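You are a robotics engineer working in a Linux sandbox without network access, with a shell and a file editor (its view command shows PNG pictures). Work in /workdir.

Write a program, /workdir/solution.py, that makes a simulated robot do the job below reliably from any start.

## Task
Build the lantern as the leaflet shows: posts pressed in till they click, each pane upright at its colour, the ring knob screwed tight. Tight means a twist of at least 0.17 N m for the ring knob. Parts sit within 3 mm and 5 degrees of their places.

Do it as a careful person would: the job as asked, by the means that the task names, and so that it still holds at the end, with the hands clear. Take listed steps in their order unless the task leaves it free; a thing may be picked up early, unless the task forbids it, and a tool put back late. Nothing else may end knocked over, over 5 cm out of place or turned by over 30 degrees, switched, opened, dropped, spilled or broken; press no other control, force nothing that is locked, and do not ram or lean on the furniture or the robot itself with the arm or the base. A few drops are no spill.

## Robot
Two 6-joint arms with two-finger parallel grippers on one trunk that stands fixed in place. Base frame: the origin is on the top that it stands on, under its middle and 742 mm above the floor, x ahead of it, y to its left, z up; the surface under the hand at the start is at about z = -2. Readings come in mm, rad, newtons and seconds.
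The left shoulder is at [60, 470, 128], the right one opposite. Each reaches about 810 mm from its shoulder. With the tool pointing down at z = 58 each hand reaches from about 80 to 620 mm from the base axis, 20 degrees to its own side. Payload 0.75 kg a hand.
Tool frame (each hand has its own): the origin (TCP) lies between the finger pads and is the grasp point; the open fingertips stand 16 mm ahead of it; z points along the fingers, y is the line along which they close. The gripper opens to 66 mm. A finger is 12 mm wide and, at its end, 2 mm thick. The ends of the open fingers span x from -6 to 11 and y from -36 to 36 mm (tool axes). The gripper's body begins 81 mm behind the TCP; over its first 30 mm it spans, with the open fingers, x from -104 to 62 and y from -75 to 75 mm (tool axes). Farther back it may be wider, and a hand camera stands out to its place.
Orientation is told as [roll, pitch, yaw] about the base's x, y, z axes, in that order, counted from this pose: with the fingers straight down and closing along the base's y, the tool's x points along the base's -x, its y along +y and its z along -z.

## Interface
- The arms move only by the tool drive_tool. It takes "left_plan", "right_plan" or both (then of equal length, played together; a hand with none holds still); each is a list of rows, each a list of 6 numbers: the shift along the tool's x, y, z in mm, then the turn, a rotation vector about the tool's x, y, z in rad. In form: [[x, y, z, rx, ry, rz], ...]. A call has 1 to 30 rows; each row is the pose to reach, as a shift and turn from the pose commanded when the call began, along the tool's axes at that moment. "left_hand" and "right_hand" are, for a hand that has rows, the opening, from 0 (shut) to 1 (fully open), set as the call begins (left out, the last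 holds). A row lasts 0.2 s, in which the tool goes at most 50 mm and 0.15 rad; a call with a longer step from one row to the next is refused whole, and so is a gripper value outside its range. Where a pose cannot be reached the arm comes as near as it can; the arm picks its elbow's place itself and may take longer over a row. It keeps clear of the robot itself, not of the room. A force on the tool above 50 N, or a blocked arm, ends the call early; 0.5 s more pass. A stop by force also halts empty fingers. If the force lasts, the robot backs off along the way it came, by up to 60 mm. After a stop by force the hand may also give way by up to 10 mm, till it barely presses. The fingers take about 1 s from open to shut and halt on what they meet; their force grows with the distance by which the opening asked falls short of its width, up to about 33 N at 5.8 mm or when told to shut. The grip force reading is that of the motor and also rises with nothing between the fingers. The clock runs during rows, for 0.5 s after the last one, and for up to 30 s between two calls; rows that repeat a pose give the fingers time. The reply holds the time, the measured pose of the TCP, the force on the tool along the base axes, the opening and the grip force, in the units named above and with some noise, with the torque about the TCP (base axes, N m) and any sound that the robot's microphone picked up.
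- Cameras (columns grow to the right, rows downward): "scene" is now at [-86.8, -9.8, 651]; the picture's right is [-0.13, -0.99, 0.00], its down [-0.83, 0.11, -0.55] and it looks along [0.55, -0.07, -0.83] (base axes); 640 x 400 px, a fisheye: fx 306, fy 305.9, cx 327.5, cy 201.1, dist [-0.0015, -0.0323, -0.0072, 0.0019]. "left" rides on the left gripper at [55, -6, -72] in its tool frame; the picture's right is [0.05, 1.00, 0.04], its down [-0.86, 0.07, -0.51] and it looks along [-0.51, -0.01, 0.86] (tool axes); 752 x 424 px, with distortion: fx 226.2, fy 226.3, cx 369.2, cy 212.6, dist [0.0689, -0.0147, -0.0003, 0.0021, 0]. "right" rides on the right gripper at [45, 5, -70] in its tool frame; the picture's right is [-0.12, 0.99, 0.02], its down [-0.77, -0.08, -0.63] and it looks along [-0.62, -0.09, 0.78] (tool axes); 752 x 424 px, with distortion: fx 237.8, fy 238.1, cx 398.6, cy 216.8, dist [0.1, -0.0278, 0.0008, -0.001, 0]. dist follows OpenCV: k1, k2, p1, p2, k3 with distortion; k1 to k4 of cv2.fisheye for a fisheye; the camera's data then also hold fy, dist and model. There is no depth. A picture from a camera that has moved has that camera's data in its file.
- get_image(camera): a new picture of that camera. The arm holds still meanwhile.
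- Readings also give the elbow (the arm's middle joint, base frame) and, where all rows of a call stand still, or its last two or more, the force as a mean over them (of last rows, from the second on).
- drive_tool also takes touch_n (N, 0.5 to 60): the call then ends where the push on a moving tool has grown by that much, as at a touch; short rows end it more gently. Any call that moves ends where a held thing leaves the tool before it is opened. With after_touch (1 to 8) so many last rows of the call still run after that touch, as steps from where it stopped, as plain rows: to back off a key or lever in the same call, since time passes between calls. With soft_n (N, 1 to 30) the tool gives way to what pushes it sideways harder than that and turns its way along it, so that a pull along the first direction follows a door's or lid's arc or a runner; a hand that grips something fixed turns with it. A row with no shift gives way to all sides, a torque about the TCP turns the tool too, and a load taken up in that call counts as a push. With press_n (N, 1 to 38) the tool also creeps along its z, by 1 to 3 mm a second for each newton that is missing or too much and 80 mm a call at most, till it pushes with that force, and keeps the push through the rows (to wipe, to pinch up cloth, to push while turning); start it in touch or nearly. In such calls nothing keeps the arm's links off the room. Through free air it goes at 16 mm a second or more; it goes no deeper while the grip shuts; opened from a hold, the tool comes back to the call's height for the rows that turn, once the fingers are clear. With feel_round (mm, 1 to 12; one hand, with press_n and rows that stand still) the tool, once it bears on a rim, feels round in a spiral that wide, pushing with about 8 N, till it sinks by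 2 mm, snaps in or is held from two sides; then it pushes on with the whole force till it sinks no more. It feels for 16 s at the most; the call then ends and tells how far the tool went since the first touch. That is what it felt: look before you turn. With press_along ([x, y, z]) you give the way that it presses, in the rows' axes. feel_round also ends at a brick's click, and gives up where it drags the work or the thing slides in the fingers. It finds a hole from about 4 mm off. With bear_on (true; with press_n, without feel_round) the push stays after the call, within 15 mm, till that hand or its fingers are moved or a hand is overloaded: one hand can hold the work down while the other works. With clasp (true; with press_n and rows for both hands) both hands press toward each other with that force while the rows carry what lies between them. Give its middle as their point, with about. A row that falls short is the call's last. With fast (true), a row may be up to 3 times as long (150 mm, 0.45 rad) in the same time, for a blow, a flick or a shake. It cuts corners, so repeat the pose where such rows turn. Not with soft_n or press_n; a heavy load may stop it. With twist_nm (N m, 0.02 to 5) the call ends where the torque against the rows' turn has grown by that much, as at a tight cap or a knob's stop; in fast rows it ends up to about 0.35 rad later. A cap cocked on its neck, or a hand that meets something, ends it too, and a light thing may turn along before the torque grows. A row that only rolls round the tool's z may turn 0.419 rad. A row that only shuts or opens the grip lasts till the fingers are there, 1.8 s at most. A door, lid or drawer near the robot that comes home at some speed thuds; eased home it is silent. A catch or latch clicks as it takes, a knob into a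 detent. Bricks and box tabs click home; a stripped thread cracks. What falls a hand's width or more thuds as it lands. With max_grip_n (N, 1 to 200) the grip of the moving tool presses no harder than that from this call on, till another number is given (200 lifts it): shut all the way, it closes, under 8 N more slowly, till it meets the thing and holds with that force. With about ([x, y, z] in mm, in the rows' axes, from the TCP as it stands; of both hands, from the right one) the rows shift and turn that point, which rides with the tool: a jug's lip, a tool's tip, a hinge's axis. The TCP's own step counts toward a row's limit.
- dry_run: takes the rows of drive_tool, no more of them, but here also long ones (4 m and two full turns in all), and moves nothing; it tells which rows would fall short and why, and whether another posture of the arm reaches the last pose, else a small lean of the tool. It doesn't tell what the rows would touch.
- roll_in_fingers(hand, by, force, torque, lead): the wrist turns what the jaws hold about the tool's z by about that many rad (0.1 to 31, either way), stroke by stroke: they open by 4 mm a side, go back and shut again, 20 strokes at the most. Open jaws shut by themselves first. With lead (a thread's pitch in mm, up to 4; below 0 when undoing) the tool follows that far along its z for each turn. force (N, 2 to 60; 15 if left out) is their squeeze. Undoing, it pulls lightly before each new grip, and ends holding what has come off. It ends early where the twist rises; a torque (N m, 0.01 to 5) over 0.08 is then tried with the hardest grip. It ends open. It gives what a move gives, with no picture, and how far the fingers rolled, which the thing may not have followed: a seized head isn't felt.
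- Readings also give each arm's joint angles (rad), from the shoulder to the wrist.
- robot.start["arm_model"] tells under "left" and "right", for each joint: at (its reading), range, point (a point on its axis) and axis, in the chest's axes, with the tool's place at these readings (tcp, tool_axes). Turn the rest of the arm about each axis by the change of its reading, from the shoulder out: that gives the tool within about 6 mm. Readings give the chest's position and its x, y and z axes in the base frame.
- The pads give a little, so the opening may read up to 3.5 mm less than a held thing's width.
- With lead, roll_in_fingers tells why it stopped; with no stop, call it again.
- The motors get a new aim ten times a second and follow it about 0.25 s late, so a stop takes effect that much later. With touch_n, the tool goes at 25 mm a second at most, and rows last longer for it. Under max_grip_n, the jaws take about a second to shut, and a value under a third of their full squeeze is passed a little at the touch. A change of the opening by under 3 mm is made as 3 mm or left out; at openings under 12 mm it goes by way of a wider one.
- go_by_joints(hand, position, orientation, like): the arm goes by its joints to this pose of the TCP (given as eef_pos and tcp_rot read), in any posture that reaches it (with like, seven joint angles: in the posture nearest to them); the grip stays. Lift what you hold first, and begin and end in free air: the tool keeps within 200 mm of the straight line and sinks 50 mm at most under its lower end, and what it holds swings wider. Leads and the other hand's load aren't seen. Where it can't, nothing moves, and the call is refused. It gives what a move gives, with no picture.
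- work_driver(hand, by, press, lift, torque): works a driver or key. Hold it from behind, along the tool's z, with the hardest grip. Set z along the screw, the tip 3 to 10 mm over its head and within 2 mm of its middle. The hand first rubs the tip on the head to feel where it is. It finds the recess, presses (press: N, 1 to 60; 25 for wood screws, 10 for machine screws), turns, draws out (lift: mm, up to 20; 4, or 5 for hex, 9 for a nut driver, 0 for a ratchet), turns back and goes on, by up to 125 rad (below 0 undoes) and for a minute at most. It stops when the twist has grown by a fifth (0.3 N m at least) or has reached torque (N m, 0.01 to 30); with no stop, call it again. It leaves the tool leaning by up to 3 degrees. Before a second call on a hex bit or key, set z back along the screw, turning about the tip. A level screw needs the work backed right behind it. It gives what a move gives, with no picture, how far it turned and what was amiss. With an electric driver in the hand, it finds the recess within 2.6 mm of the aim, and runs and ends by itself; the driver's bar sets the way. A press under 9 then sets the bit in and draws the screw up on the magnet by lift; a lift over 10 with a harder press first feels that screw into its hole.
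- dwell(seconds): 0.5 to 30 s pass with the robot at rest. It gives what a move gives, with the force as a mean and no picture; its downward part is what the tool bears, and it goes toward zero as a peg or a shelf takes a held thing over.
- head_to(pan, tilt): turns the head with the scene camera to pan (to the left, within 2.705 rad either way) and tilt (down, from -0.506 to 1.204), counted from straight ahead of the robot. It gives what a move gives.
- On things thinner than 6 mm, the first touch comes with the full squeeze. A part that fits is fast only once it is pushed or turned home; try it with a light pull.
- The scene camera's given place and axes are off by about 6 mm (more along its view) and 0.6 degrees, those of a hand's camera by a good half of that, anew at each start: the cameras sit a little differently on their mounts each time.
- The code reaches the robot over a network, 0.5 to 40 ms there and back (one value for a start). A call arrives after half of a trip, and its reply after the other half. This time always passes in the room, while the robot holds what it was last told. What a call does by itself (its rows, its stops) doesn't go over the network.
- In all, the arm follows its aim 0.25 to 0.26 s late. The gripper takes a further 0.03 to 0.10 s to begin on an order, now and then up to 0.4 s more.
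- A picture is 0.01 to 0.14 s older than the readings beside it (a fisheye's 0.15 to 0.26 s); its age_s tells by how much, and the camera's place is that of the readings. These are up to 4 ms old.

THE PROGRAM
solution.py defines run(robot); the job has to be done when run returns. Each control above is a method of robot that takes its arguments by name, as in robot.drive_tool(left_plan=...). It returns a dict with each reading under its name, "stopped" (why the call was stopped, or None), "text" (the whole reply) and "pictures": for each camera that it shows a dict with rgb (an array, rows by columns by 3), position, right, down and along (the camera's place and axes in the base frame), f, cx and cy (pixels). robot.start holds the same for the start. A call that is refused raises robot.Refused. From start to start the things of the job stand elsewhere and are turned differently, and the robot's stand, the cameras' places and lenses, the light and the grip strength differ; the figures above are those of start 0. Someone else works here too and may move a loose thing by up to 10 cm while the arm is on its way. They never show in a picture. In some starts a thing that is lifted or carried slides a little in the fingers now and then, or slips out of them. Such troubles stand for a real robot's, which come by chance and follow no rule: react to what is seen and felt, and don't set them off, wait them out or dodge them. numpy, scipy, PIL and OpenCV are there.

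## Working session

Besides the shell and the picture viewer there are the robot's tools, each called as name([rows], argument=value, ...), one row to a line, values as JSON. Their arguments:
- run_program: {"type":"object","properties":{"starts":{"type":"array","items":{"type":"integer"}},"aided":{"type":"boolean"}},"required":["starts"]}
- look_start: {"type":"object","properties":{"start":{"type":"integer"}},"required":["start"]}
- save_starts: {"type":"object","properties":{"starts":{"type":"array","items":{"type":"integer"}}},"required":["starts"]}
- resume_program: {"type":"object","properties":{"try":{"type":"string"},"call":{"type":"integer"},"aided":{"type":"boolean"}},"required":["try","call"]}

Start 0 reads:
time: 0.0
left_eef_pos: [411.6, 319.0, 221.5]
left_tcp_rot: [0.007, 0.014, -0.002]
left_contact_force: [-0.7, -0.4, 0.2]
left_wrist_torque: [0.03, 0.02, -0.01]
left_opening: 66.0
left_grip_force: 0.0
left_joint angles: [0.407, 0.089, 0.0, 1.484, -0.002, 1.585, 0.403]
left_elbow: [139.0, 436.0, 422.0]
right_eef_pos: [288.1, -24.3, 219.9]
right_tcp_rot: [-0.017, 0.009, 0.003]
right_contact_force: [0.5, -0.3, -0.7]
right_wrist_torque: [-0.01, 0.04, 0.01]
right_opening: 66.0
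right_grip_force: 0.1
right_joint angles: [1.098, 0.576, 0.0, 0.75, 0.002, 1.834, 1.094]
right_elbow: [156.9, -280.0, 346.9]
chest position: [-0.2, -0.0, 128.0]
chest axes: [[1.0, 0.0, 0.0], [0.0, 1.0, 0.0], [0.0, 0.0, 1.0]]
head pan, tilt: [-0.133, 0.984]
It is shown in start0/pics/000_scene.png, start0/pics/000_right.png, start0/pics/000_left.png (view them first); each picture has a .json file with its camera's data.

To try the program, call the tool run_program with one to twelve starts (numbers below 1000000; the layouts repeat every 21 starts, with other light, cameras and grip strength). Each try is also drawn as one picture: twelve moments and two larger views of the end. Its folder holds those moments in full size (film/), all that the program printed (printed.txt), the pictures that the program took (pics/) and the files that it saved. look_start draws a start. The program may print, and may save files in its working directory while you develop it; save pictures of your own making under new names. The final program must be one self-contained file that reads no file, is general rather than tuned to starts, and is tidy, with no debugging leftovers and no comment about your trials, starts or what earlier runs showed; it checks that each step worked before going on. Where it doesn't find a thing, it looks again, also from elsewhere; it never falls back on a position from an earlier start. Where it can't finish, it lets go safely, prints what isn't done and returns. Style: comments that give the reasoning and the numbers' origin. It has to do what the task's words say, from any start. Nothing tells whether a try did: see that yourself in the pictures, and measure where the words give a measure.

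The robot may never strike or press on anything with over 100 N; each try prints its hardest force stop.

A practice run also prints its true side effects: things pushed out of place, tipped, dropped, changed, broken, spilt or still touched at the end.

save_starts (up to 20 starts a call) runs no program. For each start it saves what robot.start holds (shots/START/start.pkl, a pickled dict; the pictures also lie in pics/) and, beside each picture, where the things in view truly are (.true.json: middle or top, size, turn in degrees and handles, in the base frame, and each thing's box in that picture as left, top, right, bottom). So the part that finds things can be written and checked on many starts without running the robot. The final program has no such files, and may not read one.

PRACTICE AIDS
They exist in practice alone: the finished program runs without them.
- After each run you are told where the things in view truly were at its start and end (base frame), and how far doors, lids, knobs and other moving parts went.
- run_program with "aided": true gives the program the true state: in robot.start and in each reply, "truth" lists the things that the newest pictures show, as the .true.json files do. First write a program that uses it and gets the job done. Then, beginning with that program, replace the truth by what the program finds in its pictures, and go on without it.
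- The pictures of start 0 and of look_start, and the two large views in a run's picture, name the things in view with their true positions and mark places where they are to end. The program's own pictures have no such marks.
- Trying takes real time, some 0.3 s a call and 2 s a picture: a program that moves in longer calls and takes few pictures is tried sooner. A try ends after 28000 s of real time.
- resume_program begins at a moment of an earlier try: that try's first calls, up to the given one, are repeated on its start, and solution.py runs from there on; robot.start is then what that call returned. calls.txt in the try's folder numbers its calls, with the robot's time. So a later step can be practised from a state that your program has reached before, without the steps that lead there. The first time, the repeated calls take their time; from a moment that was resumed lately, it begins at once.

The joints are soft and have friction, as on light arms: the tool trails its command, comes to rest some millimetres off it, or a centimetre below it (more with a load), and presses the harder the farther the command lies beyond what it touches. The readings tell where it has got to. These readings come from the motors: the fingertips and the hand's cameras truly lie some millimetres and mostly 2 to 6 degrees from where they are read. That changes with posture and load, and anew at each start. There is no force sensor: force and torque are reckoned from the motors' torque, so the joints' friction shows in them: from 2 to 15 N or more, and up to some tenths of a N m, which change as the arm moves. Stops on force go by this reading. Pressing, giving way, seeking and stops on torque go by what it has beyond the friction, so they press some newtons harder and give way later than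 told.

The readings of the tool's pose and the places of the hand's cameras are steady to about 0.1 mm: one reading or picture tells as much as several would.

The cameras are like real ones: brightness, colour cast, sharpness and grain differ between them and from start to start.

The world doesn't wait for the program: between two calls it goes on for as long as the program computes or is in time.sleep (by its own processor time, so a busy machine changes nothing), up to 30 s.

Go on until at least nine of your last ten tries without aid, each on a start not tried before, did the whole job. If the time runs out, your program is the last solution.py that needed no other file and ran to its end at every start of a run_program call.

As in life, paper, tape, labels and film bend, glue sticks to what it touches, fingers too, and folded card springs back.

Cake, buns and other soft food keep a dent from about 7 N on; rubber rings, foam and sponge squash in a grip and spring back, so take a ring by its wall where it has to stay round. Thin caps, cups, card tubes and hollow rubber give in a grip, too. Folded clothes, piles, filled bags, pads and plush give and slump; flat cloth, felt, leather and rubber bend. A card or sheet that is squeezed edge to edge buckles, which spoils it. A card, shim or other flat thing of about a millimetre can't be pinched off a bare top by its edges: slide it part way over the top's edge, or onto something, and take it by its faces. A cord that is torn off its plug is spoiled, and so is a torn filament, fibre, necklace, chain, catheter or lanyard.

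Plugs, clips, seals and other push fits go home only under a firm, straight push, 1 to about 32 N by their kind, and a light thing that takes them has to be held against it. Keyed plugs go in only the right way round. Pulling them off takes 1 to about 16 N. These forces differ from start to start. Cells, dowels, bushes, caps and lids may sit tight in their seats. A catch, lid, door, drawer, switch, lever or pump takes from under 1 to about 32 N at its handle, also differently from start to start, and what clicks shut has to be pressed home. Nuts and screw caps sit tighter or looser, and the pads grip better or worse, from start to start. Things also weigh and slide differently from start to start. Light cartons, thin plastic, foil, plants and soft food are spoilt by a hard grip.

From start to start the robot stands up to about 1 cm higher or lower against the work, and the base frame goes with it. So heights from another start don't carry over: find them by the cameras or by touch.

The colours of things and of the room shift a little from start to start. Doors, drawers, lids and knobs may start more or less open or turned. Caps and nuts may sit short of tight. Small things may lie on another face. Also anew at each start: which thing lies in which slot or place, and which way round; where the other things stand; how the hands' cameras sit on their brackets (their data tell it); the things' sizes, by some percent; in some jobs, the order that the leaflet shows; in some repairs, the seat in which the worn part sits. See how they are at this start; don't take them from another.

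```bash
cd /workdir; ls -laR . | head -50; cat start0/pics/*.json; nproc; free -g; python3 -V
```

```text
.:
total 16
drwxr-xr-x  4 agent agent 4096 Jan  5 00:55 .
drwxr-xr-x 22 root  root  4096 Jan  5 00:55 ..
drwxr-xr-x  2 agent agent 4096 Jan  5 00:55 pics
drwxr-xr-x  3 agent agent 4096 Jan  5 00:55 start0

./pics:
total 8
drwxr-xr-x 2 agent agent 4096 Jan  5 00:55 .
drwxr-xr-x 4 agent agent 4096 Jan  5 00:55 ..

./start0:
total 12
drwxr-xr-x 3 agent agent 4096 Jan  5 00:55 .
drwxr-xr-x 4 agent agent 4096 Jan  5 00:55 ..
drwxr-xr-x 2 agent agent 4096 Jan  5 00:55 pics

./start0/pics:
total 1112
drwxr-xr-x 2 agent agent   4096 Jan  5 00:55 .
drwxr-xr-x 3 agent agent   4096 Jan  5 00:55 ..
-rw-r--r-- 1 agent agent    274 Jan  1  1970 000_left.json
-rw-r--r-- 1 agent agent 402200 Jan  1  1970 000_left.png
-rw-r--r-- 1 agent agent    268 Jan  1  1970 000_right.json
-rw-r--r-- 1 agent agent 375287 Jan  1  1970 000_right.png
-rw-r--r-- 1 agent agent    273 Jan  1  1970 000_scene.json
-rw-r--r-- 1 agent agent 335148 Jan  1  1970 000_scene.png
{"position": [358.3, 312.8, 293.5], "right": [-0.0514, 0.9981, -0.036], "down": [0.8672, 0.0624, 0.494], "along": [0.4954, -0.0058, -0.8687], "f": 226.2, "cx": 369.2, "cy": 212.6, "fy": 226.3, "dist": [0.0689, -0.0147, -0.0003, 0.0021, 0], "model": "radial", "age_s": 0.091}{"position": [243.1, -18.9, 291.3], "right": [0.1163, 0.9924, -0.0387], "down": [0.78, -0.067, 0.6222], "along": [0.6149, -0.1025, -0.7819], "f": 237.8, "cx": 398.6, "cy": 216.8, "fy": 238.1, "dist": [0.1, -0.0278, 0.0008, -0.001, 0], "model": "radial", "age_s": 0.11}{"position": [-86.8, -9.8, 651.0], "right": [-0.1328, -0.9911, 0.0], "down": [-0.8256, 0.1106, -0.5534], "along": [0.5485, -0.0735, -0.8329], "f": 306.0, "cx": 327.5, "cy": 201.1, "fy": 305.9, "dist": [-0.0015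, -0.0323, -0.0072, 0.0019], "model": "fisheye", "age_s": 0.241}2
               total        used        free      shared  buff/cache   available
Mem:               3           0           3           0           0           3
Swap:              0           0           0
Python 3.13.15
```

View /workdir/start0/pics/000_scene.png

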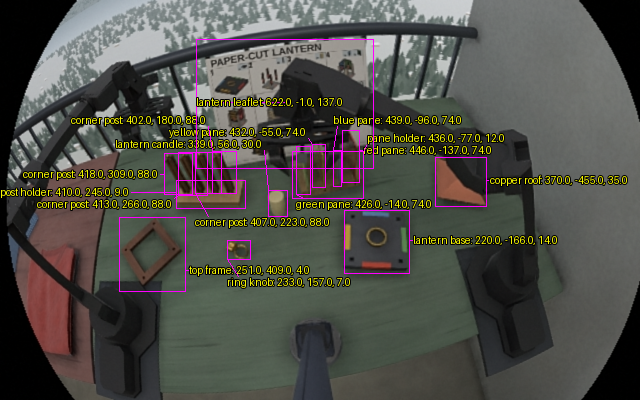

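View /workdir/start0/pics/000_right.png

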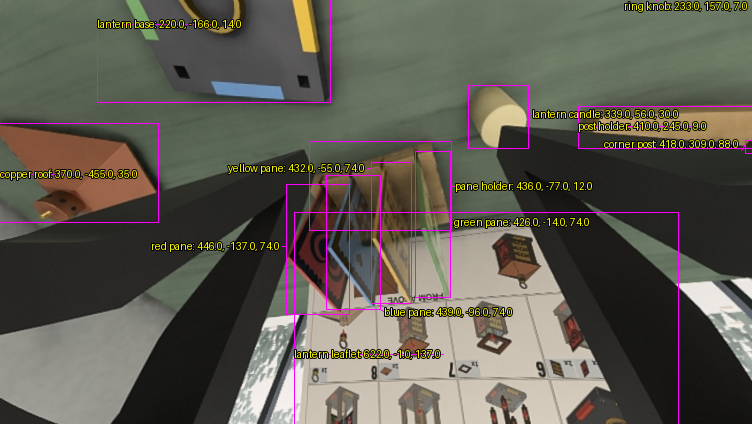

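View /workdir/start0/pics/000_left.png

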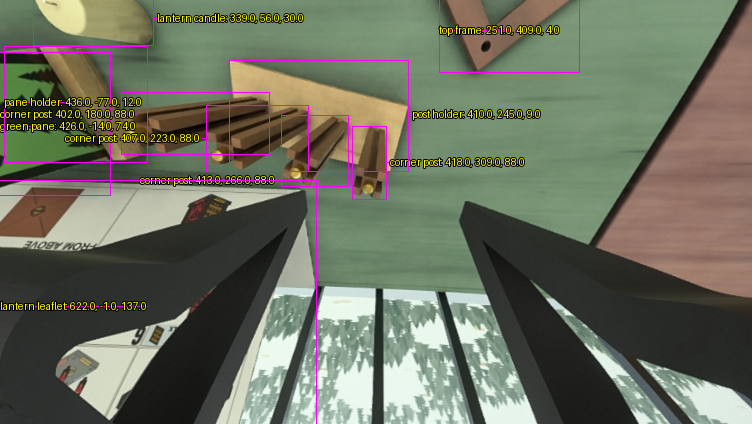

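save_starts(starts=[0,1,2,3,4,5,6,7,8,9,10,11,12,13,14,15,16,17,18,19])

```text
shots/0: start.pkl, pics/000_scene.true.json, pics/000_right.true.json, pics/000_left.true.json
shots/1: start.pkl, pics/000_scene.true.json, pics/000_right.true.json, pics/000_left.true.json
shots/2: start.pkl, pics/000_scene.true.json, pics/000_right.true.json, pics/000_left.true.json
shots/3: start.pkl, pics/000_scene.true.json, pics/000_right.true.json, pics/000_left.true.json
shots/4: start.pkl, pics/000_scene.true.json, pics/000_right.true.json, pics/000_left.true.json
shots/5: start.pkl, pics/000_scene.true.json, pics/000_right.true.json, pics/000_left.true.json
shots/6: start.pkl, pics/000_scene.true.json, pics/000_right.true.json, pics/000_left.true.json
shots/7: start.pkl, pics/000_scene.true.json, pics/000_right.true.json, pics/000_left.true.json
shots/8: start.pkl, pics/000_scene.true.json, pics/000_right.true.json, pics/000_left.true.json
shots/9: start.pkl, pics/000_scene.true.json, pics/000_right.true.json, pics/000_left.true.json
shots/10: start.pkl, pics/000_scene.true.json, pics/000_right.true.json, pics/000_left.true.json
shots/11: start.pkl, pics/000_scene.true.json, pics/000_right.true.json, pics/000_left.true.json
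shots/12: start.pkl, pics/000_scene.true.json, pics/000_right.true.json, pics/000_left.true.json
shots/13: start.pkl, pics/000_scene.true.json, pics/000_right.true.json, pics/000_left.true.json
shots/14: start.pkl, pics/000_scene.true.json, pics/000_right.true.json, pics/000_left.true.json
shots/15: start.pkl, pics/000_scene.true.json, pics/000_right.true.json, pics/000_left.true.json
shots/16: start.pkl, pics/000_scene.true.json, pics/000_right.true.json, pics/000_left.true.json
shots/17: start.pkl, pics/000_scene.true.json, pics/000_right.true.json, pics/000_left.true.json
shots/18: start.pkl, pics/000_scene.true.json, pics/000_right.true.json, pics/000_left.true.json
shots/19: start.pkl, pics/000_scene.true.json, pics/000_right.true.json, pics/000_left.true.json
```

```bash
cd /workdir; ls -R shots/0; cat shots/0/pics/000_scene.true.json; python3 -c "
import pickle,pprint
d=pickle.load(open('shots/0/start.pkl','rb'))
for k,v in d.items():
    if k=='pictures':
        for c,p in v.items(): print(c,{a:(b if a!='rgb' else b.shape) for a,b in p.items()})
    else: print(k,':',v)
"; pip list 2>/dev/null
```

```text
shots/0:
pics
start.pkl

shots/0/pics:
000_left.json
000_left.png
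000_left.true.json
000_right.json
000_right.png
000_right.true.json
000_scene.json
000_scene.png
000_scene.true.json
{"time_s": 0.0, "things": [{"name": "lantern base", "centre": [220.0, -166.0, 14.0], "size": [144.0, 144.0, 31.0], "yaw": 169.0, "tilt": 0, "foot_top_z": [-2.0, 29.0], "box": [344, 210, 409, 273]}, {"name": "lantern candle", "centre": [339.0, 56.0, 30.0], "size": [37.0, 37.0, 65.0], "yaw": 126.0, "tilt": 0, "foot_top_z": [-2.0, 63.0], "box": [268, 190, 287, 216]}, {"name": "green pane", "centre": [426.0, -14.0, 74.0], "size": [101.0, 4.0, 137.0], "yaw": 9.0, "tilt": 2, "foot_top_z": [5.0, 142.0], "box": [296, 146, 310, 194]}, {"name": "yellow pane", "centre": [432.0, -55.0, 74.0], "size": [101.0, 4.0, 137.0], "yaw": 9.0, "tilt": 1, "foot_top_z": [5.0, 142.0], "box": [312, 144, 325, 187]}, {"name": "blue pane", "centre": [439.0, -96.0, 74.0], "size": [101.0, 4.0, 137.0], "yaw": 9.0, "tilt": 1, "foot_top_z": [5.0, 142.0], "box": [333, 150, 341, 186]}, {"name": "red pane", "centre": [446.0, -137.0, 74.0], "size": [101.0, 4.0, 137.0], "yaw": 9.0, "tilt": 1, "foot_top_z": [5.0, 142.0], "box": [342, 130, 359, 182]}, {"name": "top frame", "centre": [251.0, 409.0, 4.0], "size": [139.0, 139.0, 13.0], "yaw": 43.0, "tilt": 0, "foot_top_z": [-2.0, 11.0], "box": [119, 217, 185, 291]}, {"name": "copper roof", "centre": [370.0, -455.0, 35.0], "size": [148.0, 148.0, 75.0], "yaw": -18.0, "tilt": 0, "foot_top_z": [-2.0, 73.0], "box": [435, 157, 486, 206]}, {"name": "corner post", "centre": [418.0, 309.0, 88.0], "size": [19.0, 19.0, 161.0], "yaw": 83.0, "tilt": 0, "foot_top_z": [7.0, 168.0], "box": [164, 153, 192, 194]}, {"name": "corner post", "centre": [413.0, 266.0, 88.0], "size": [19.0, 19.0, 161.0], "yaw": -107.0, "tilt": 0, "foot_top_z": [7.0, 168.0], "box": [178, 152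, 207, 195]}, {"name": "corner post", "centre": [407.0, 223.0, 88.0], "size": [19.0, 19.0, 161.0], "yaw": 83.0, "tilt": 0, "foot_top_z": [7.0, 168.0], "box": [195, 152, 221, 193]}, {"name": "corner post", "centre": [402.0, 180.0, 88.0], "size": [19.0, 19.0, 161.0], "yaw": 172.0, "tilt": 0, "foot_top_z": [7.0, 168.0], "box": [212, 151, 236, 193]}, {"name": "ring knob", "centre": [233.0, 157.0, 7.0], "size": [38.0, 26.0, 51.0], "yaw": -30.0, "tilt": 106, "foot_top_z": [-13.0, 26.0], "box": [227, 240, 250, 259]}, {"name": "post holder", "centre": [410.0, 245.0, 9.0], "size": [185.0, 74.0, 22.0], "yaw": -97.0, "tilt": 0, "foot_top_z": [-2.0, 20.0], "box": [176, 180, 245, 208]}, {"name": "pane holder", "centre": [436.0, -77.0, 12.0], "size": [163.0, 111.0, 28.0], "yaw": -81.0, "tilt": 0, "foot_top_z": [-2.0, 26.0], "box": [292, 151, 363, 198]}, {"name": "lantern leaflet", "centre": [622.0, -1.0, 137.0], "size": [439.0, 201.0, 277.0], "yaw": -86.0, "tilt": 0, "foot_top_z": [-2.0, 275.0], "box": [196, 39, 373, 168]}]}stopped : None
text : time: 0.0
left_eef_pos: [411.6, 319.0, 221.5]
left_tcp_rot: [0.007, 0.014, -0.002]
left_contact_force: [-0.7, -0.4, 0.2]
left_wrist_torque: [0.03, 0.02, -0.01]
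left_opening: 66.0
left_grip_force: 0.0
left_joint angles: [0.407, 0.089, 0.0, 1.484, -0.002, 1.585, 0.403]
left_elbow: [139.0, 436.0, 422.0]
right_eef_pos: [288.1, -24.3, 219.9]
right_tcp_rot: [-0.017, 0.009, 0.003]
right_contact_force: [0.5, -0.3, -0.7]
right_wrist_torque: [-0.01, 0.04, 0.01]
right_opening: 66.0
right_grip_force: 0.1
right_joint angles: [1.098, 0.576, 0.0, 0.75, 0.002, 1.834, 1.094]
right_elbow: [156.9, -280.0, 346.9]
chest position: [-0.2, -0.0, 128.0]
chest axes: [[1.0, 0.0, 0.0], [0.0, 1.0, 0.0], [0.0, 0.0, 1.0]]
head pan, tilt: [-0.133, 0.984]
time : 0.0
left_eef_pos : [411.6, 319.0, 221.5]
left_tcp_rot : [0.007, 0.014, -0.002]
left_contact_force : [-0.7, -0.4, 0.2]
left_wrist_torque : [0.03, 0.02, -0.01]
left_opening : 66.0
left_grip_force : 0.0
left_joint angles : [0.407, 0.089, 0.0, 1.484, -0.002, 1.585, 0.403]
left_elbow : [139.0, 436.0, 422.0]
right_eef_pos : [288.1, -24.3, 219.9]
right_tcp_rot : [-0.017, 0.009, 0.003]
right_contact_force : [0.5, -0.3, -0.7]
right_wrist_torque : [-0.01, 0.04, 0.01]
right_opening : 66.0
right_grip_force : 0.1
right_joint angles : [1.098, 0.576, 0.0, 0.75, 0.002, 1.834, 1.094]
right_elbow : [156.9, -280.0, 346.9]
chest position : [-0.2, -0.0, 128.0]
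chest axes : [[1.0, 0.0, 0.0], [0.0, 1.0, 0.0], [0.0, 0.0, 1.0]]
head pan, tilt : [-0.133, 0.984]
scene {'position': array([-86.8,  -9.8, 651. ]), 'right': array([-0.1328, -0.9911,  0.    ]), 'down': array([-0.8256,  0.1106, -0.5534]), 'along': array([ 0.5485, -0.0735, -0.8329]), 'f': 306.0, 'cx': 327.5, 'cy': 201.1, 'fy': 305.9, 'dist': array([-0.0015, -0.0323, -0.0072,  0.0019]), 'model': 'fisheye', 'age_s': 0.241, 'rgb': (400, 640, 3)}
right {'position': array([243.1, -18.9, 291.3]), 'right': array([ 0.1163,  0.9924, -0.0387]), 'down': array([ 0.78  , -0.067 ,  0.6222]), 'along': array([ 0.6149, -0.1025, -0.7819]), 'f': 237.8, 'cx': 398.6, 'cy': 216.8, 'fy': 238.1, 'dist': array([ 0.1   , -0.0278,  0.0008, -0.001 ,  0.    ]), 'model': 'radial', 'age_s': 0.11, 'rgb': (424, 752, 3)}
left {'position': array([358.3, 312.8, 293.5]), 'right': array([-0.0514,  0.9981, -0.036 ]), 'down': array([0.8672, 0.0624, 0.494 ]), 'along': array([ 0.4954, -0.0058, -0.8687]), 'f': 226.2, 'cx': 369.2, 'cy': 212.6, 'fy': 226.3, 'dist': array([ 0.0689, -0.0147, -0.0003,  0.0021,  0.    ]), 'model': 'radial', 'age_s': 0.091, 'rgb': (424, 752, 3)}
arm_model : {'left': {'at': [0.40614, 0.08831, 0.0, 1.4837, -0.00087, 1.58546, 0.40335], 'range': [[-3.05433, 3.05433], [-1.81514, 1.22173], [0.0, 0.0], [0.03491, 3.10669], [-3.05433, 3.05433], [-1.8326, 2.19911], [-3.05433, 3.05433]], 'point': [[60.0, 470.0, -48.0], [60.0, 470.0, 0.0], [60.0, 470.0, 0.0], [138.8, 436.1, 293.6], [322.5, 357.1, 293.4], [414.4, 317.6, 293.3], [412.9, 318.4, 188.5]], 'axis': [[0.0, 0.0, -1.0], [0.395, 0.9187, 0.0], [0.0, 0.0, 0.0], [0.395, 0.9187, 0.0], [-0.9187, 0.395, 0.0012], [0.395, 0.9187, 0.0009], [0.0143, -0.0071, 0.9999]], 'slides': [False, False, False, False, False, False, False], 'tcp': [411.6, 319.0, 93.5],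 'tool_axes': [[-0.9999, 0.0019, 0.0135], [0.002, 1.0, 0.0071], [-0.0135, 0.0071, -0.9999]]}, 'right': {'at': [1.09746, 0.57613, 0.0, 0.75049, 0.00087, 1.83417, 1.0938], 'range': [[-3.05433, 3.05433], [-1.81514, 1.22173], [0.0, 0.0], [0.03491, 3.10669], [-3.05433, 3.05433], [-1.8326, 2.19911], [-3.05433, 3.05433]], 'point': [[60.0, -470.0, -48.0], [60.0, -470.0, 0.0], [60.0, -470.0, 0.0], [157.2, -280.1, 219.2], [245.7, -107.4, 267.5], [289.9, -21.0, 291.7], [288.9, -22.7, 187.0]], 'axis': [[0.0, 0.0, 1.0], [-0.8901, 0.4558, 0.0], [0.0, 0.0, 0.0], [-0.8901, 0.4558, 0.0], [0.4423, 0.8637, 0.2418], [-0.8902, 0.4556, 0.0009], [-0.0095, -0.0166, -0.9998]], 'slides': [False, False, False, False, False, False, False], 'tcp': [288.1, -24.3, 92.0], 'tool_axes': [[-1.0, -0.0031, 0.0088], [-0.0032, 0.9999, -0.0166], [-0.0087, -0.0166, -0.9998]]}}
```

save_starts(starts=[20,21,22,23,24,25,26,27,28,29,30,31,32,33,34,35,36,37,38,39])

```text
shots/20: start.pkl, pics/000_scene.true.json, pics/000_right.true.json, pics/000_left.true.json
shots/21: start.pkl, pics/000_scene.true.json, pics/000_right.true.json, pics/000_left.true.json
shots/22: start.pkl, pics/000_scene.true.json, pics/000_right.true.json, pics/000_left.true.json
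shots/23: start.pkl, pics/000_scene.true.json, pics/000_right.true.json, pics/000_left.true.json
shots/24: start.pkl, pics/000_scene.true.json, pics/000_right.true.json, pics/000_left.true.json
shots/25: start.pkl, pics/000_scene.true.json, pics/000_right.true.json, pics/000_left.true.json
shots/26: start.pkl, pics/000_scene.true.json, pics/000_right.true.json, pics/000_left.true.json
shots/27: start.pkl, pics/000_scene.true.json, pics/000_right.true.json, pics/000_left.true.json
shots/28: start.pkl, pics/000_scene.true.json, pics/000_right.true.json, pics/000_left.true.json
shots/29: start.pkl, pics/000_scene.true.json, pics/000_right.true.json, pics/000_left.true.json
shots/30: start.pkl, pics/000_scene.true.json, pics/000_right.true.json, pics/000_left.true.json
shots/31: start.pkl, pics/000_scene.true.json, pics/000_right.true.json, pics/000_left.true.json
shots/32: start.pkl, pics/000_scene.true.json, pics/000_right.true.json, pics/000_left.true.json
shots/33: start.pkl, pics/000_scene.true.json, pics/000_right.true.json, pics/000_left.true.json
shots/34: start.pkl, pics/000_scene.true.json, pics/000_right.true.json, pics/000_left.true.json
shots/35: start.pkl, pics/000_scene.true.json, pics/000_right.true.json, pics/000_left.true.json
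shots/36: start.pkl, pics/000_scene.true.json, pics/000_right.true.json, pics/000_left.true.json
shots/37: start.pkl, pics/000_scene.true.json, pics/000_right.true.json, pics/000_left.true.json
shots/38: start.pkl, pics/000_scene.true.json, pics/000_right.true.json, pics/000_left.true.json
shots/39: start.pkl, pics/000_scene.true.json, pics/000_right.true.json, pics/000_left.true.json
```

```bash
cd /workdir; mkdir -p v; python3 -c "
import cv2,numpy as np,scipy,sys
print(cv2.__version__,np.__version__,scipy.__version__)
for g in range(3):
    ims=[cv2.imread(f'shots/{i}/pics/000_scene.png') for i in range(g*9,g*9+9)]
    for i,im in enumerate(ims): cv2.putText(im,str(g*9+i),(5,25),0,0.9,(0,255,255),2)
    cv2.imwrite(f'v/m{g}.png',np.vstack([np.hstack(ims[r*3:r*3+3]) for r in range(3)]))
"
python3 -c "
import json
for s in range(40):
    T={}
    for c in ['scene']:
        for t in json.load(open(f'shots/{s}/pics/000_{c}.true.json'))['things']:
            T[(t['name'],tuple(t['centre']))]=t
    if s<4 or s==21 or s==22:
      print('---',s)
      for t in T.values(): print(t['name'],t['centre'],t['size'],t['yaw'],t['tilt'],t['foot_top_z'],[k for k in t if k not in('name','centre','size','yaw','tilt','foot_top_z','box')])
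"; which gcc g++ cc; python3 -c "import torch"; python3 -c "import sklearn"; python3 -c "import numba"; python3 -c "import matplotlib";python3 -c "import mujoco"
```

```text
4.12.0 2.3.5 1.16.1
--- 0
lantern base [220.0, -166.0, 14.0] [144.0, 144.0, 31.0] 169.0 0 [-2.0, 29.0] []
lantern candle [339.0, 56.0, 30.0] [37.0, 37.0, 65.0] 126.0 0 [-2.0, 63.0] []
green pane [426.0, -14.0, 74.0] [101.0, 4.0, 137.0] 9.0 2 [5.0, 142.0] []
yellow pane [432.0, -55.0, 74.0] [101.0, 4.0, 137.0] 9.0 1 [5.0, 142.0] []
blue pane [439.0, -96.0, 74.0] [101.0, 4.0, 137.0] 9.0 1 [5.0, 142.0] []
red pane [446.0, -137.0, 74.0] [101.0, 4.0, 137.0] 9.0 1 [5.0, 142.0] []
top frame [251.0, 409.0, 4.0] [139.0, 139.0, 13.0] 43.0 0 [-2.0, 11.0] []
copper roof [370.0, -455.0, 35.0] [148.0, 148.0, 75.0] -18.0 0 [-2.0, 73.0] []
corner post [418.0, 309.0, 88.0] [19.0, 19.0, 161.0] 83.0 0 [7.0, 168.0] []
corner post [413.0, 266.0, 88.0] [19.0, 19.0, 161.0] -107.0 0 [7.0, 168.0] []
corner post [407.0, 223.0, 88.0] [19.0, 19.0, 161.0] 83.0 0 [7.0, 168.0] []
corner post [402.0, 180.0, 88.0] [19.0, 19.0, 161.0] 172.0 0 [7.0, 168.0] []
ring knob [233.0, 157.0, 7.0] [38.0, 26.0, 51.0] -30.0 106 [-13.0, 26.0] []
post holder [410.0, 245.0, 9.0] [185.0, 74.0, 22.0] -97.0 0 [-2.0, 20.0] []
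pane holder [436.0, -77.0, 12.0] [163.0, 111.0, 28.0] -81.0 0 [-2.0, 26.0] []
lantern leaflet [622.0, -1.0, 137.0] [439.0, 201.0, 277.0] -86.0 0 [-2.0, 275.0] []
--- 1
lantern base [217.0, -113.0, 14.0] [160.0, 160.0, 35.0] -72.0 0 [-4.0, 31.0] []
lantern candle [495.0, 283.0, 32.0] [41.0, 41.0, 72.0] -132.0 0 [-4.0, 68.0] []
green pane [431.0, -217.0, 80.0] [111.0, 4.0, 152.0] 8.0 2 [4.0, 156.0] []
yellow pane [437.0, -263.0, 80.0] [111.0, 4.0, 152.0] 8.0 1 [4.0, 156.0] []
blue pane [418.0, -126.0, 80.0] [111.0, 4.0, 152.0] 8.0 2 [4.0, 156.0] []
red pane [424.0, -171.0, 80.0] [111.0, 4.0, 152.0] 8.0 1 [4.0, 156.0] []
top frame [165.0, 279.0, 3.0] [154.0, 154.0, 14.0] 104.0 0 [-4.0, 10.0] []
copper roof [467.0, -458.0, 38.0] [164.0, 164.0, 83.0] 110.0 0 [-4.0, 79.0] []
corner post [385.0, 167.0, 95.0] [20.0, 20.0, 178.0] 175.0 0 [6.0, 185.0] []
corner post [386.0, 119.0, 95.0] [20.0, 20.0, 178.0] 91.0 0 [6.0, 185.0] []
corner post [387.0, 71.0, 95.0] [20.0, 20.0, 178.0] -90.0 0 [6.0, 185.0] []
corner post [388.0, 23.0, 95.0] [20.0, 20.0, 178.0] 91.0 0 [6.0, 185.0] []
ring knob [206.0, 63.0, 6.0] [42.0, 29.0, 57.0] -66.0 106 [-16.0, 27.0] []
pane holder [428.0, -196.0, 11.0] [180.0, 123.0, 31.0] -82.0 0 [-4.0, 27.0] []
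post holder [387.0, 95.0, 8.0] [205.0, 82.0, 25.0] -89.0 0 [-4.0, 21.0] []
lantern leaflet [610.0, -18.0, 124.0] [404.0, 185.0, 255.0] -89.0 0 [-4.0, 252.0] []
--- 2
lantern base [214.0, -148.0, 13.0] [155.0, 155.0, 34.0] 175.0 0 [-4.0, 30.0] []
lantern candle [176.0, 11.0, 31.0] [40.0, 40.0, 69.0] -14.0 0 [-4.0, 65.0] []
green pane [415.0, -258.0, 77.0] [108.0, 4.0, 147.0] 162.0 2 [4.0, 151.0] []
yellow pane [428.0, -220.0, 77.0] [108.0, 4.0, 147.0] 162.0 2 [4.0, 151.0] []
blue pane [401.0, -301.0, 77.0] [108.0, 4.0, 147.0] -18.0 2 [4.0, 151.0] []
red pane [387.0, -343.0, 77.0] [108.0, 4.0, 147.0] -18.0 2 [4.0, 151.0] []
top frame [177.0, 181.0, 3.0] [149.0, 149.0, 14.0] 177.0 0 [-4.0, 10.0] []
copper roof [419.0, -540.0, 36.0] [159.0, 159.0, 80.0] 0.0 0 [-4.0, 76.0] []
corner post [443.0, 207.0, 92.0] [20.0, 20.0, 172.0] 98.0 0 [6.0, 178.0] []
corner post [450.0, 161.0, 92.0] [20.0, 20.0, 172.0] 98.0 0 [6.0, 178.0] []
corner post [456.0, 115.0, 92.0] [20.0, 20.0, 172.0] 178.0 0 [6.0, 178.0] []
corner post [463.0, 69.0, 92.0] [20.0, 20.0, 172.0] 9.0 0 [6.0, 178.0] []
ring knob [436.0, -50.0, 5.0] [40.0, 28.0, 55.0] 90.0 106 [-16.0, 26.0] []
folded red t-shirt [277.0, 751.0, 25.0] [286.0, 372.0, 20.0] -95.0 0 [12.0, 37.0] []
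folded grey t-shirt [284.0, 753.0, 5.0] [286.0, 372.0, 20.0] -97.0 0 [-8.0, 18.0] []
pane holder [408.0, -281.0, 11.0] [174.0, 119.0, 30.0] -108.0 0 [-4.0, 26.0] []
--- 3
lantern base [211.0, -162.0, 11.0] [161.0, 161.0, 35.0] -72.0 0 [-7.0, 28.0] []
lantern candle [211.0, 55.0, 29.0] [41.0, 41.0, 72.0] 5.0 0 [-7.0, 65.0] []
green pane [426.0, -147.0, 78.0] [112.0, 4.0, 153.0] 9.0 2 [1.0, 154.0] []
yellow pane [448.0, -285.0, 78.0] [112.0, 4.0, 153.0] 9.0 2 [1.0, 154.0] []
blue pane [440.0, -239.0, 78.0] [112.0, 4.0, 153.0] 9.0 2 [1.0, 154.0] []
red pane [433.0, -193.0, 78.0] [112.0, 4.0, 153.0] 9.0 2 [1.0, 154.0] []
top frame [113.0, 255.0, 0.0] [155.0, 155.0, 14.0] 107.0 0 [-7.0, 7.0] []
copper roof [453.0, -465.0, 35.0] [166.0, 166.0, 84.0] 90.0 0 [-7.0, 77.0] []
corner post [420.0, 292.0, 93.0] [21.0, 21.0, 180.0] 83.0 0 [3.0, 183.0] []
corner post [414.0, 244.0, 93.0] [21.0, 21.0, 180.0] 83.0 0 [3.0, 183.0] []
corner post [408.0, 196.0, 93.0] [21.0, 21.0, 180.0] 83.0 0 [3.0, 183.0] []
corner post [402.0, 147.0, 93.0] [21.0, 21.0, 180.0] 83.0 0 [3.0, 183.0] []
ring knob [315.0, 210.0, 3.0] [42.0, 29.0, 57.0] 12.0 106 [-19.0, 25.0] []
folded red t-shirt [62.0, 800.0, 22.0] [286.0, 372.0, 20.0] -80.0 0 [9.0, 34.0] []
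pane holder [437.0, -218.0, 8.0] [182.0, 124.0, 31.0] -81.0 0 [-7.0, 24.0] []
folded grey t-shirt [69.0, 804.0, 2.0] [286.0, 372.0, 20.0] -82.0 0 [-11.0, 15.0] []
--- 21
lantern base [220.0, -166.0, 14.0] [144.0, 144.0, 31.0] 169.0 0 [-2.0, 29.0] []
lantern candle [339.0, 56.0, 30.0] [37.0, 37.0, 65.0] 126.0 0 [-2.0, 63.0] []
green pane [426.0, -14.0, 74.0] [101.0, 4.0, 137.0] 9.0 2 [5.0, 142.0] []
yellow pane [432.0, -55.0, 74.0] [101.0, 4.0, 137.0] 9.0 1 [5.0, 142.0] []
blue pane [439.0, -96.0, 74.0] [101.0, 4.0, 137.0] 9.0 1 [5.0, 142.0] []
red pane [446.0, -137.0, 74.0] [101.0, 4.0, 137.0] 9.0 1 [5.0, 142.0] []
top frame [251.0, 409.0, 4.0] [139.0, 139.0, 13.0] 43.0 0 [-2.0, 11.0] []
copper roof [370.0, -455.0, 35.0] [148.0, 148.0, 75.0] -18.0 0 [-2.0, 73.0] []
corner post [418.0, 310.0, 88.0] [19.0, 19.0, 161.0] 83.0 0 [7.0, 168.0] []
corner post [413.0, 266.0, 88.0] [19.0, 19.0, 161.0] -107.0 0 [7.0, 168.0] []
corner post [407.0, 223.0, 88.0] [19.0, 19.0, 161.0] 83.0 0 [7.0, 168.0] []
corner post [402.0, 180.0, 88.0] [19.0, 19.0, 161.0] 172.0 0 [7.0, 168.0] []
ring knob [233.0, 157.0, 7.0] [38.0, 26.0, 51.0] -30.0 106 [-13.0, 26.0] []
post holder [410.0, 245.0, 9.0] [185.0, 74.0, 22.0] -97.0 0 [-2.0, 20.0] []
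pane holder [436.0, -77.0, 12.0] [163.0, 111.0, 28.0] -81.0 0 [-2.0, 26.0] []
lantern leaflet [622.0, -1.0, 137.0] [439.0, 201.0, 277.0] -86.0 0 [-2.0, 275.0] []
--- 22
lantern base [217.0, -113.0, 14.0] [160.0, 160.0, 35.0] -72.0 0 [-4.0, 31.0] []
lantern candle [495.0, 283.0, 32.0] [41.0, 41.0, 72.0] -132.0 0 [-4.0, 68.0] []
green pane [431.0, -217.0, 80.0] [111.0, 4.0, 152.0] 8.0 2 [4.0, 156.0] []
yellow pane [437.0, -263.0, 80.0] [111.0, 4.0, 152.0] 8.0 1 [4.0, 156.0] []
blue pane [418.0, -126.0, 80.0] [111.0, 4.0, 152.0] 8.0 2 [4.0, 156.0] []
red pane [424.0, -171.0, 80.0] [111.0, 4.0, 152.0] 8.0 1 [4.0, 156.0] []
top frame [165.0, 279.0, 3.0] [154.0, 154.0, 14.0] 104.0 0 [-4.0, 10.0] []
copper roof [467.0, -458.0, 38.0] [164.0, 164.0, 83.0] 110.0 0 [-4.0, 79.0] []
corner post [385.0, 167.0, 95.0] [20.0, 20.0, 178.0] 175.0 0 [6.0, 185.0] []
corner post [386.0, 119.0, 95.0] [20.0, 20.0, 178.0] 91.0 0 [6.0, 185.0] []
corner post [387.0, 71.0, 95.0] [20.0, 20.0, 178.0] -90.0 0 [6.0, 185.0] []
corner post [388.0, 23.0, 95.0] [20.0, 20.0, 178.0] 91.0 0 [6.0, 185.0] []
ring knob [206.0, 63.0, 6.0] [42.0, 29.0, 57.0] -66.0 106 [-16.0, 27.0] []
post holder [387.0, 95.0, 8.0] [205.0, 82.0, 25.0] -89.0 0 [-4.0, 21.0] []
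pane holder [428.0, -196.0, 11.0] [180.0, 123.0, 31.0] -82.0 0 [-4.0, 27.0] []
lantern leaflet [610.0, -18.0, 124.0] [404.0, 185.0, 255.0] -89.0 0 [-4.0, 252.0] []which: no gcc in (/usr/local/sbin:/usr/local/bin:/usr/sbin:/usr/bin:/sbin:/bin)
which: no g++ in (/usr/local/sbin:/usr/local/bin:/usr/sbin:/usr/bin:/sbin:/bin)
which: no cc in (/usr/local/sbin:/usr/local/bin:/usr/sbin:/usr/bin:/sbin:/bin)
Traceback (most recent call last):
  File "<string>", line 1, in <module>
    import torch
ModuleNotFoundError: No module named 'torch'
Traceback (most recent call last):
  File "<string>", line 1, in <module>
    import sklearn
ModuleNotFoundError: No module named 'sklearn'
Traceback (most recent call last):
  File "<string>", line 1, in <module>
    import numba
ModuleNotFoundError: No module named 'numba'
Traceback (most recent call last):
  File "<string>", line 1, in <module>
    import matplotlib
ModuleNotFoundError: No module named 'matplotlib'
```

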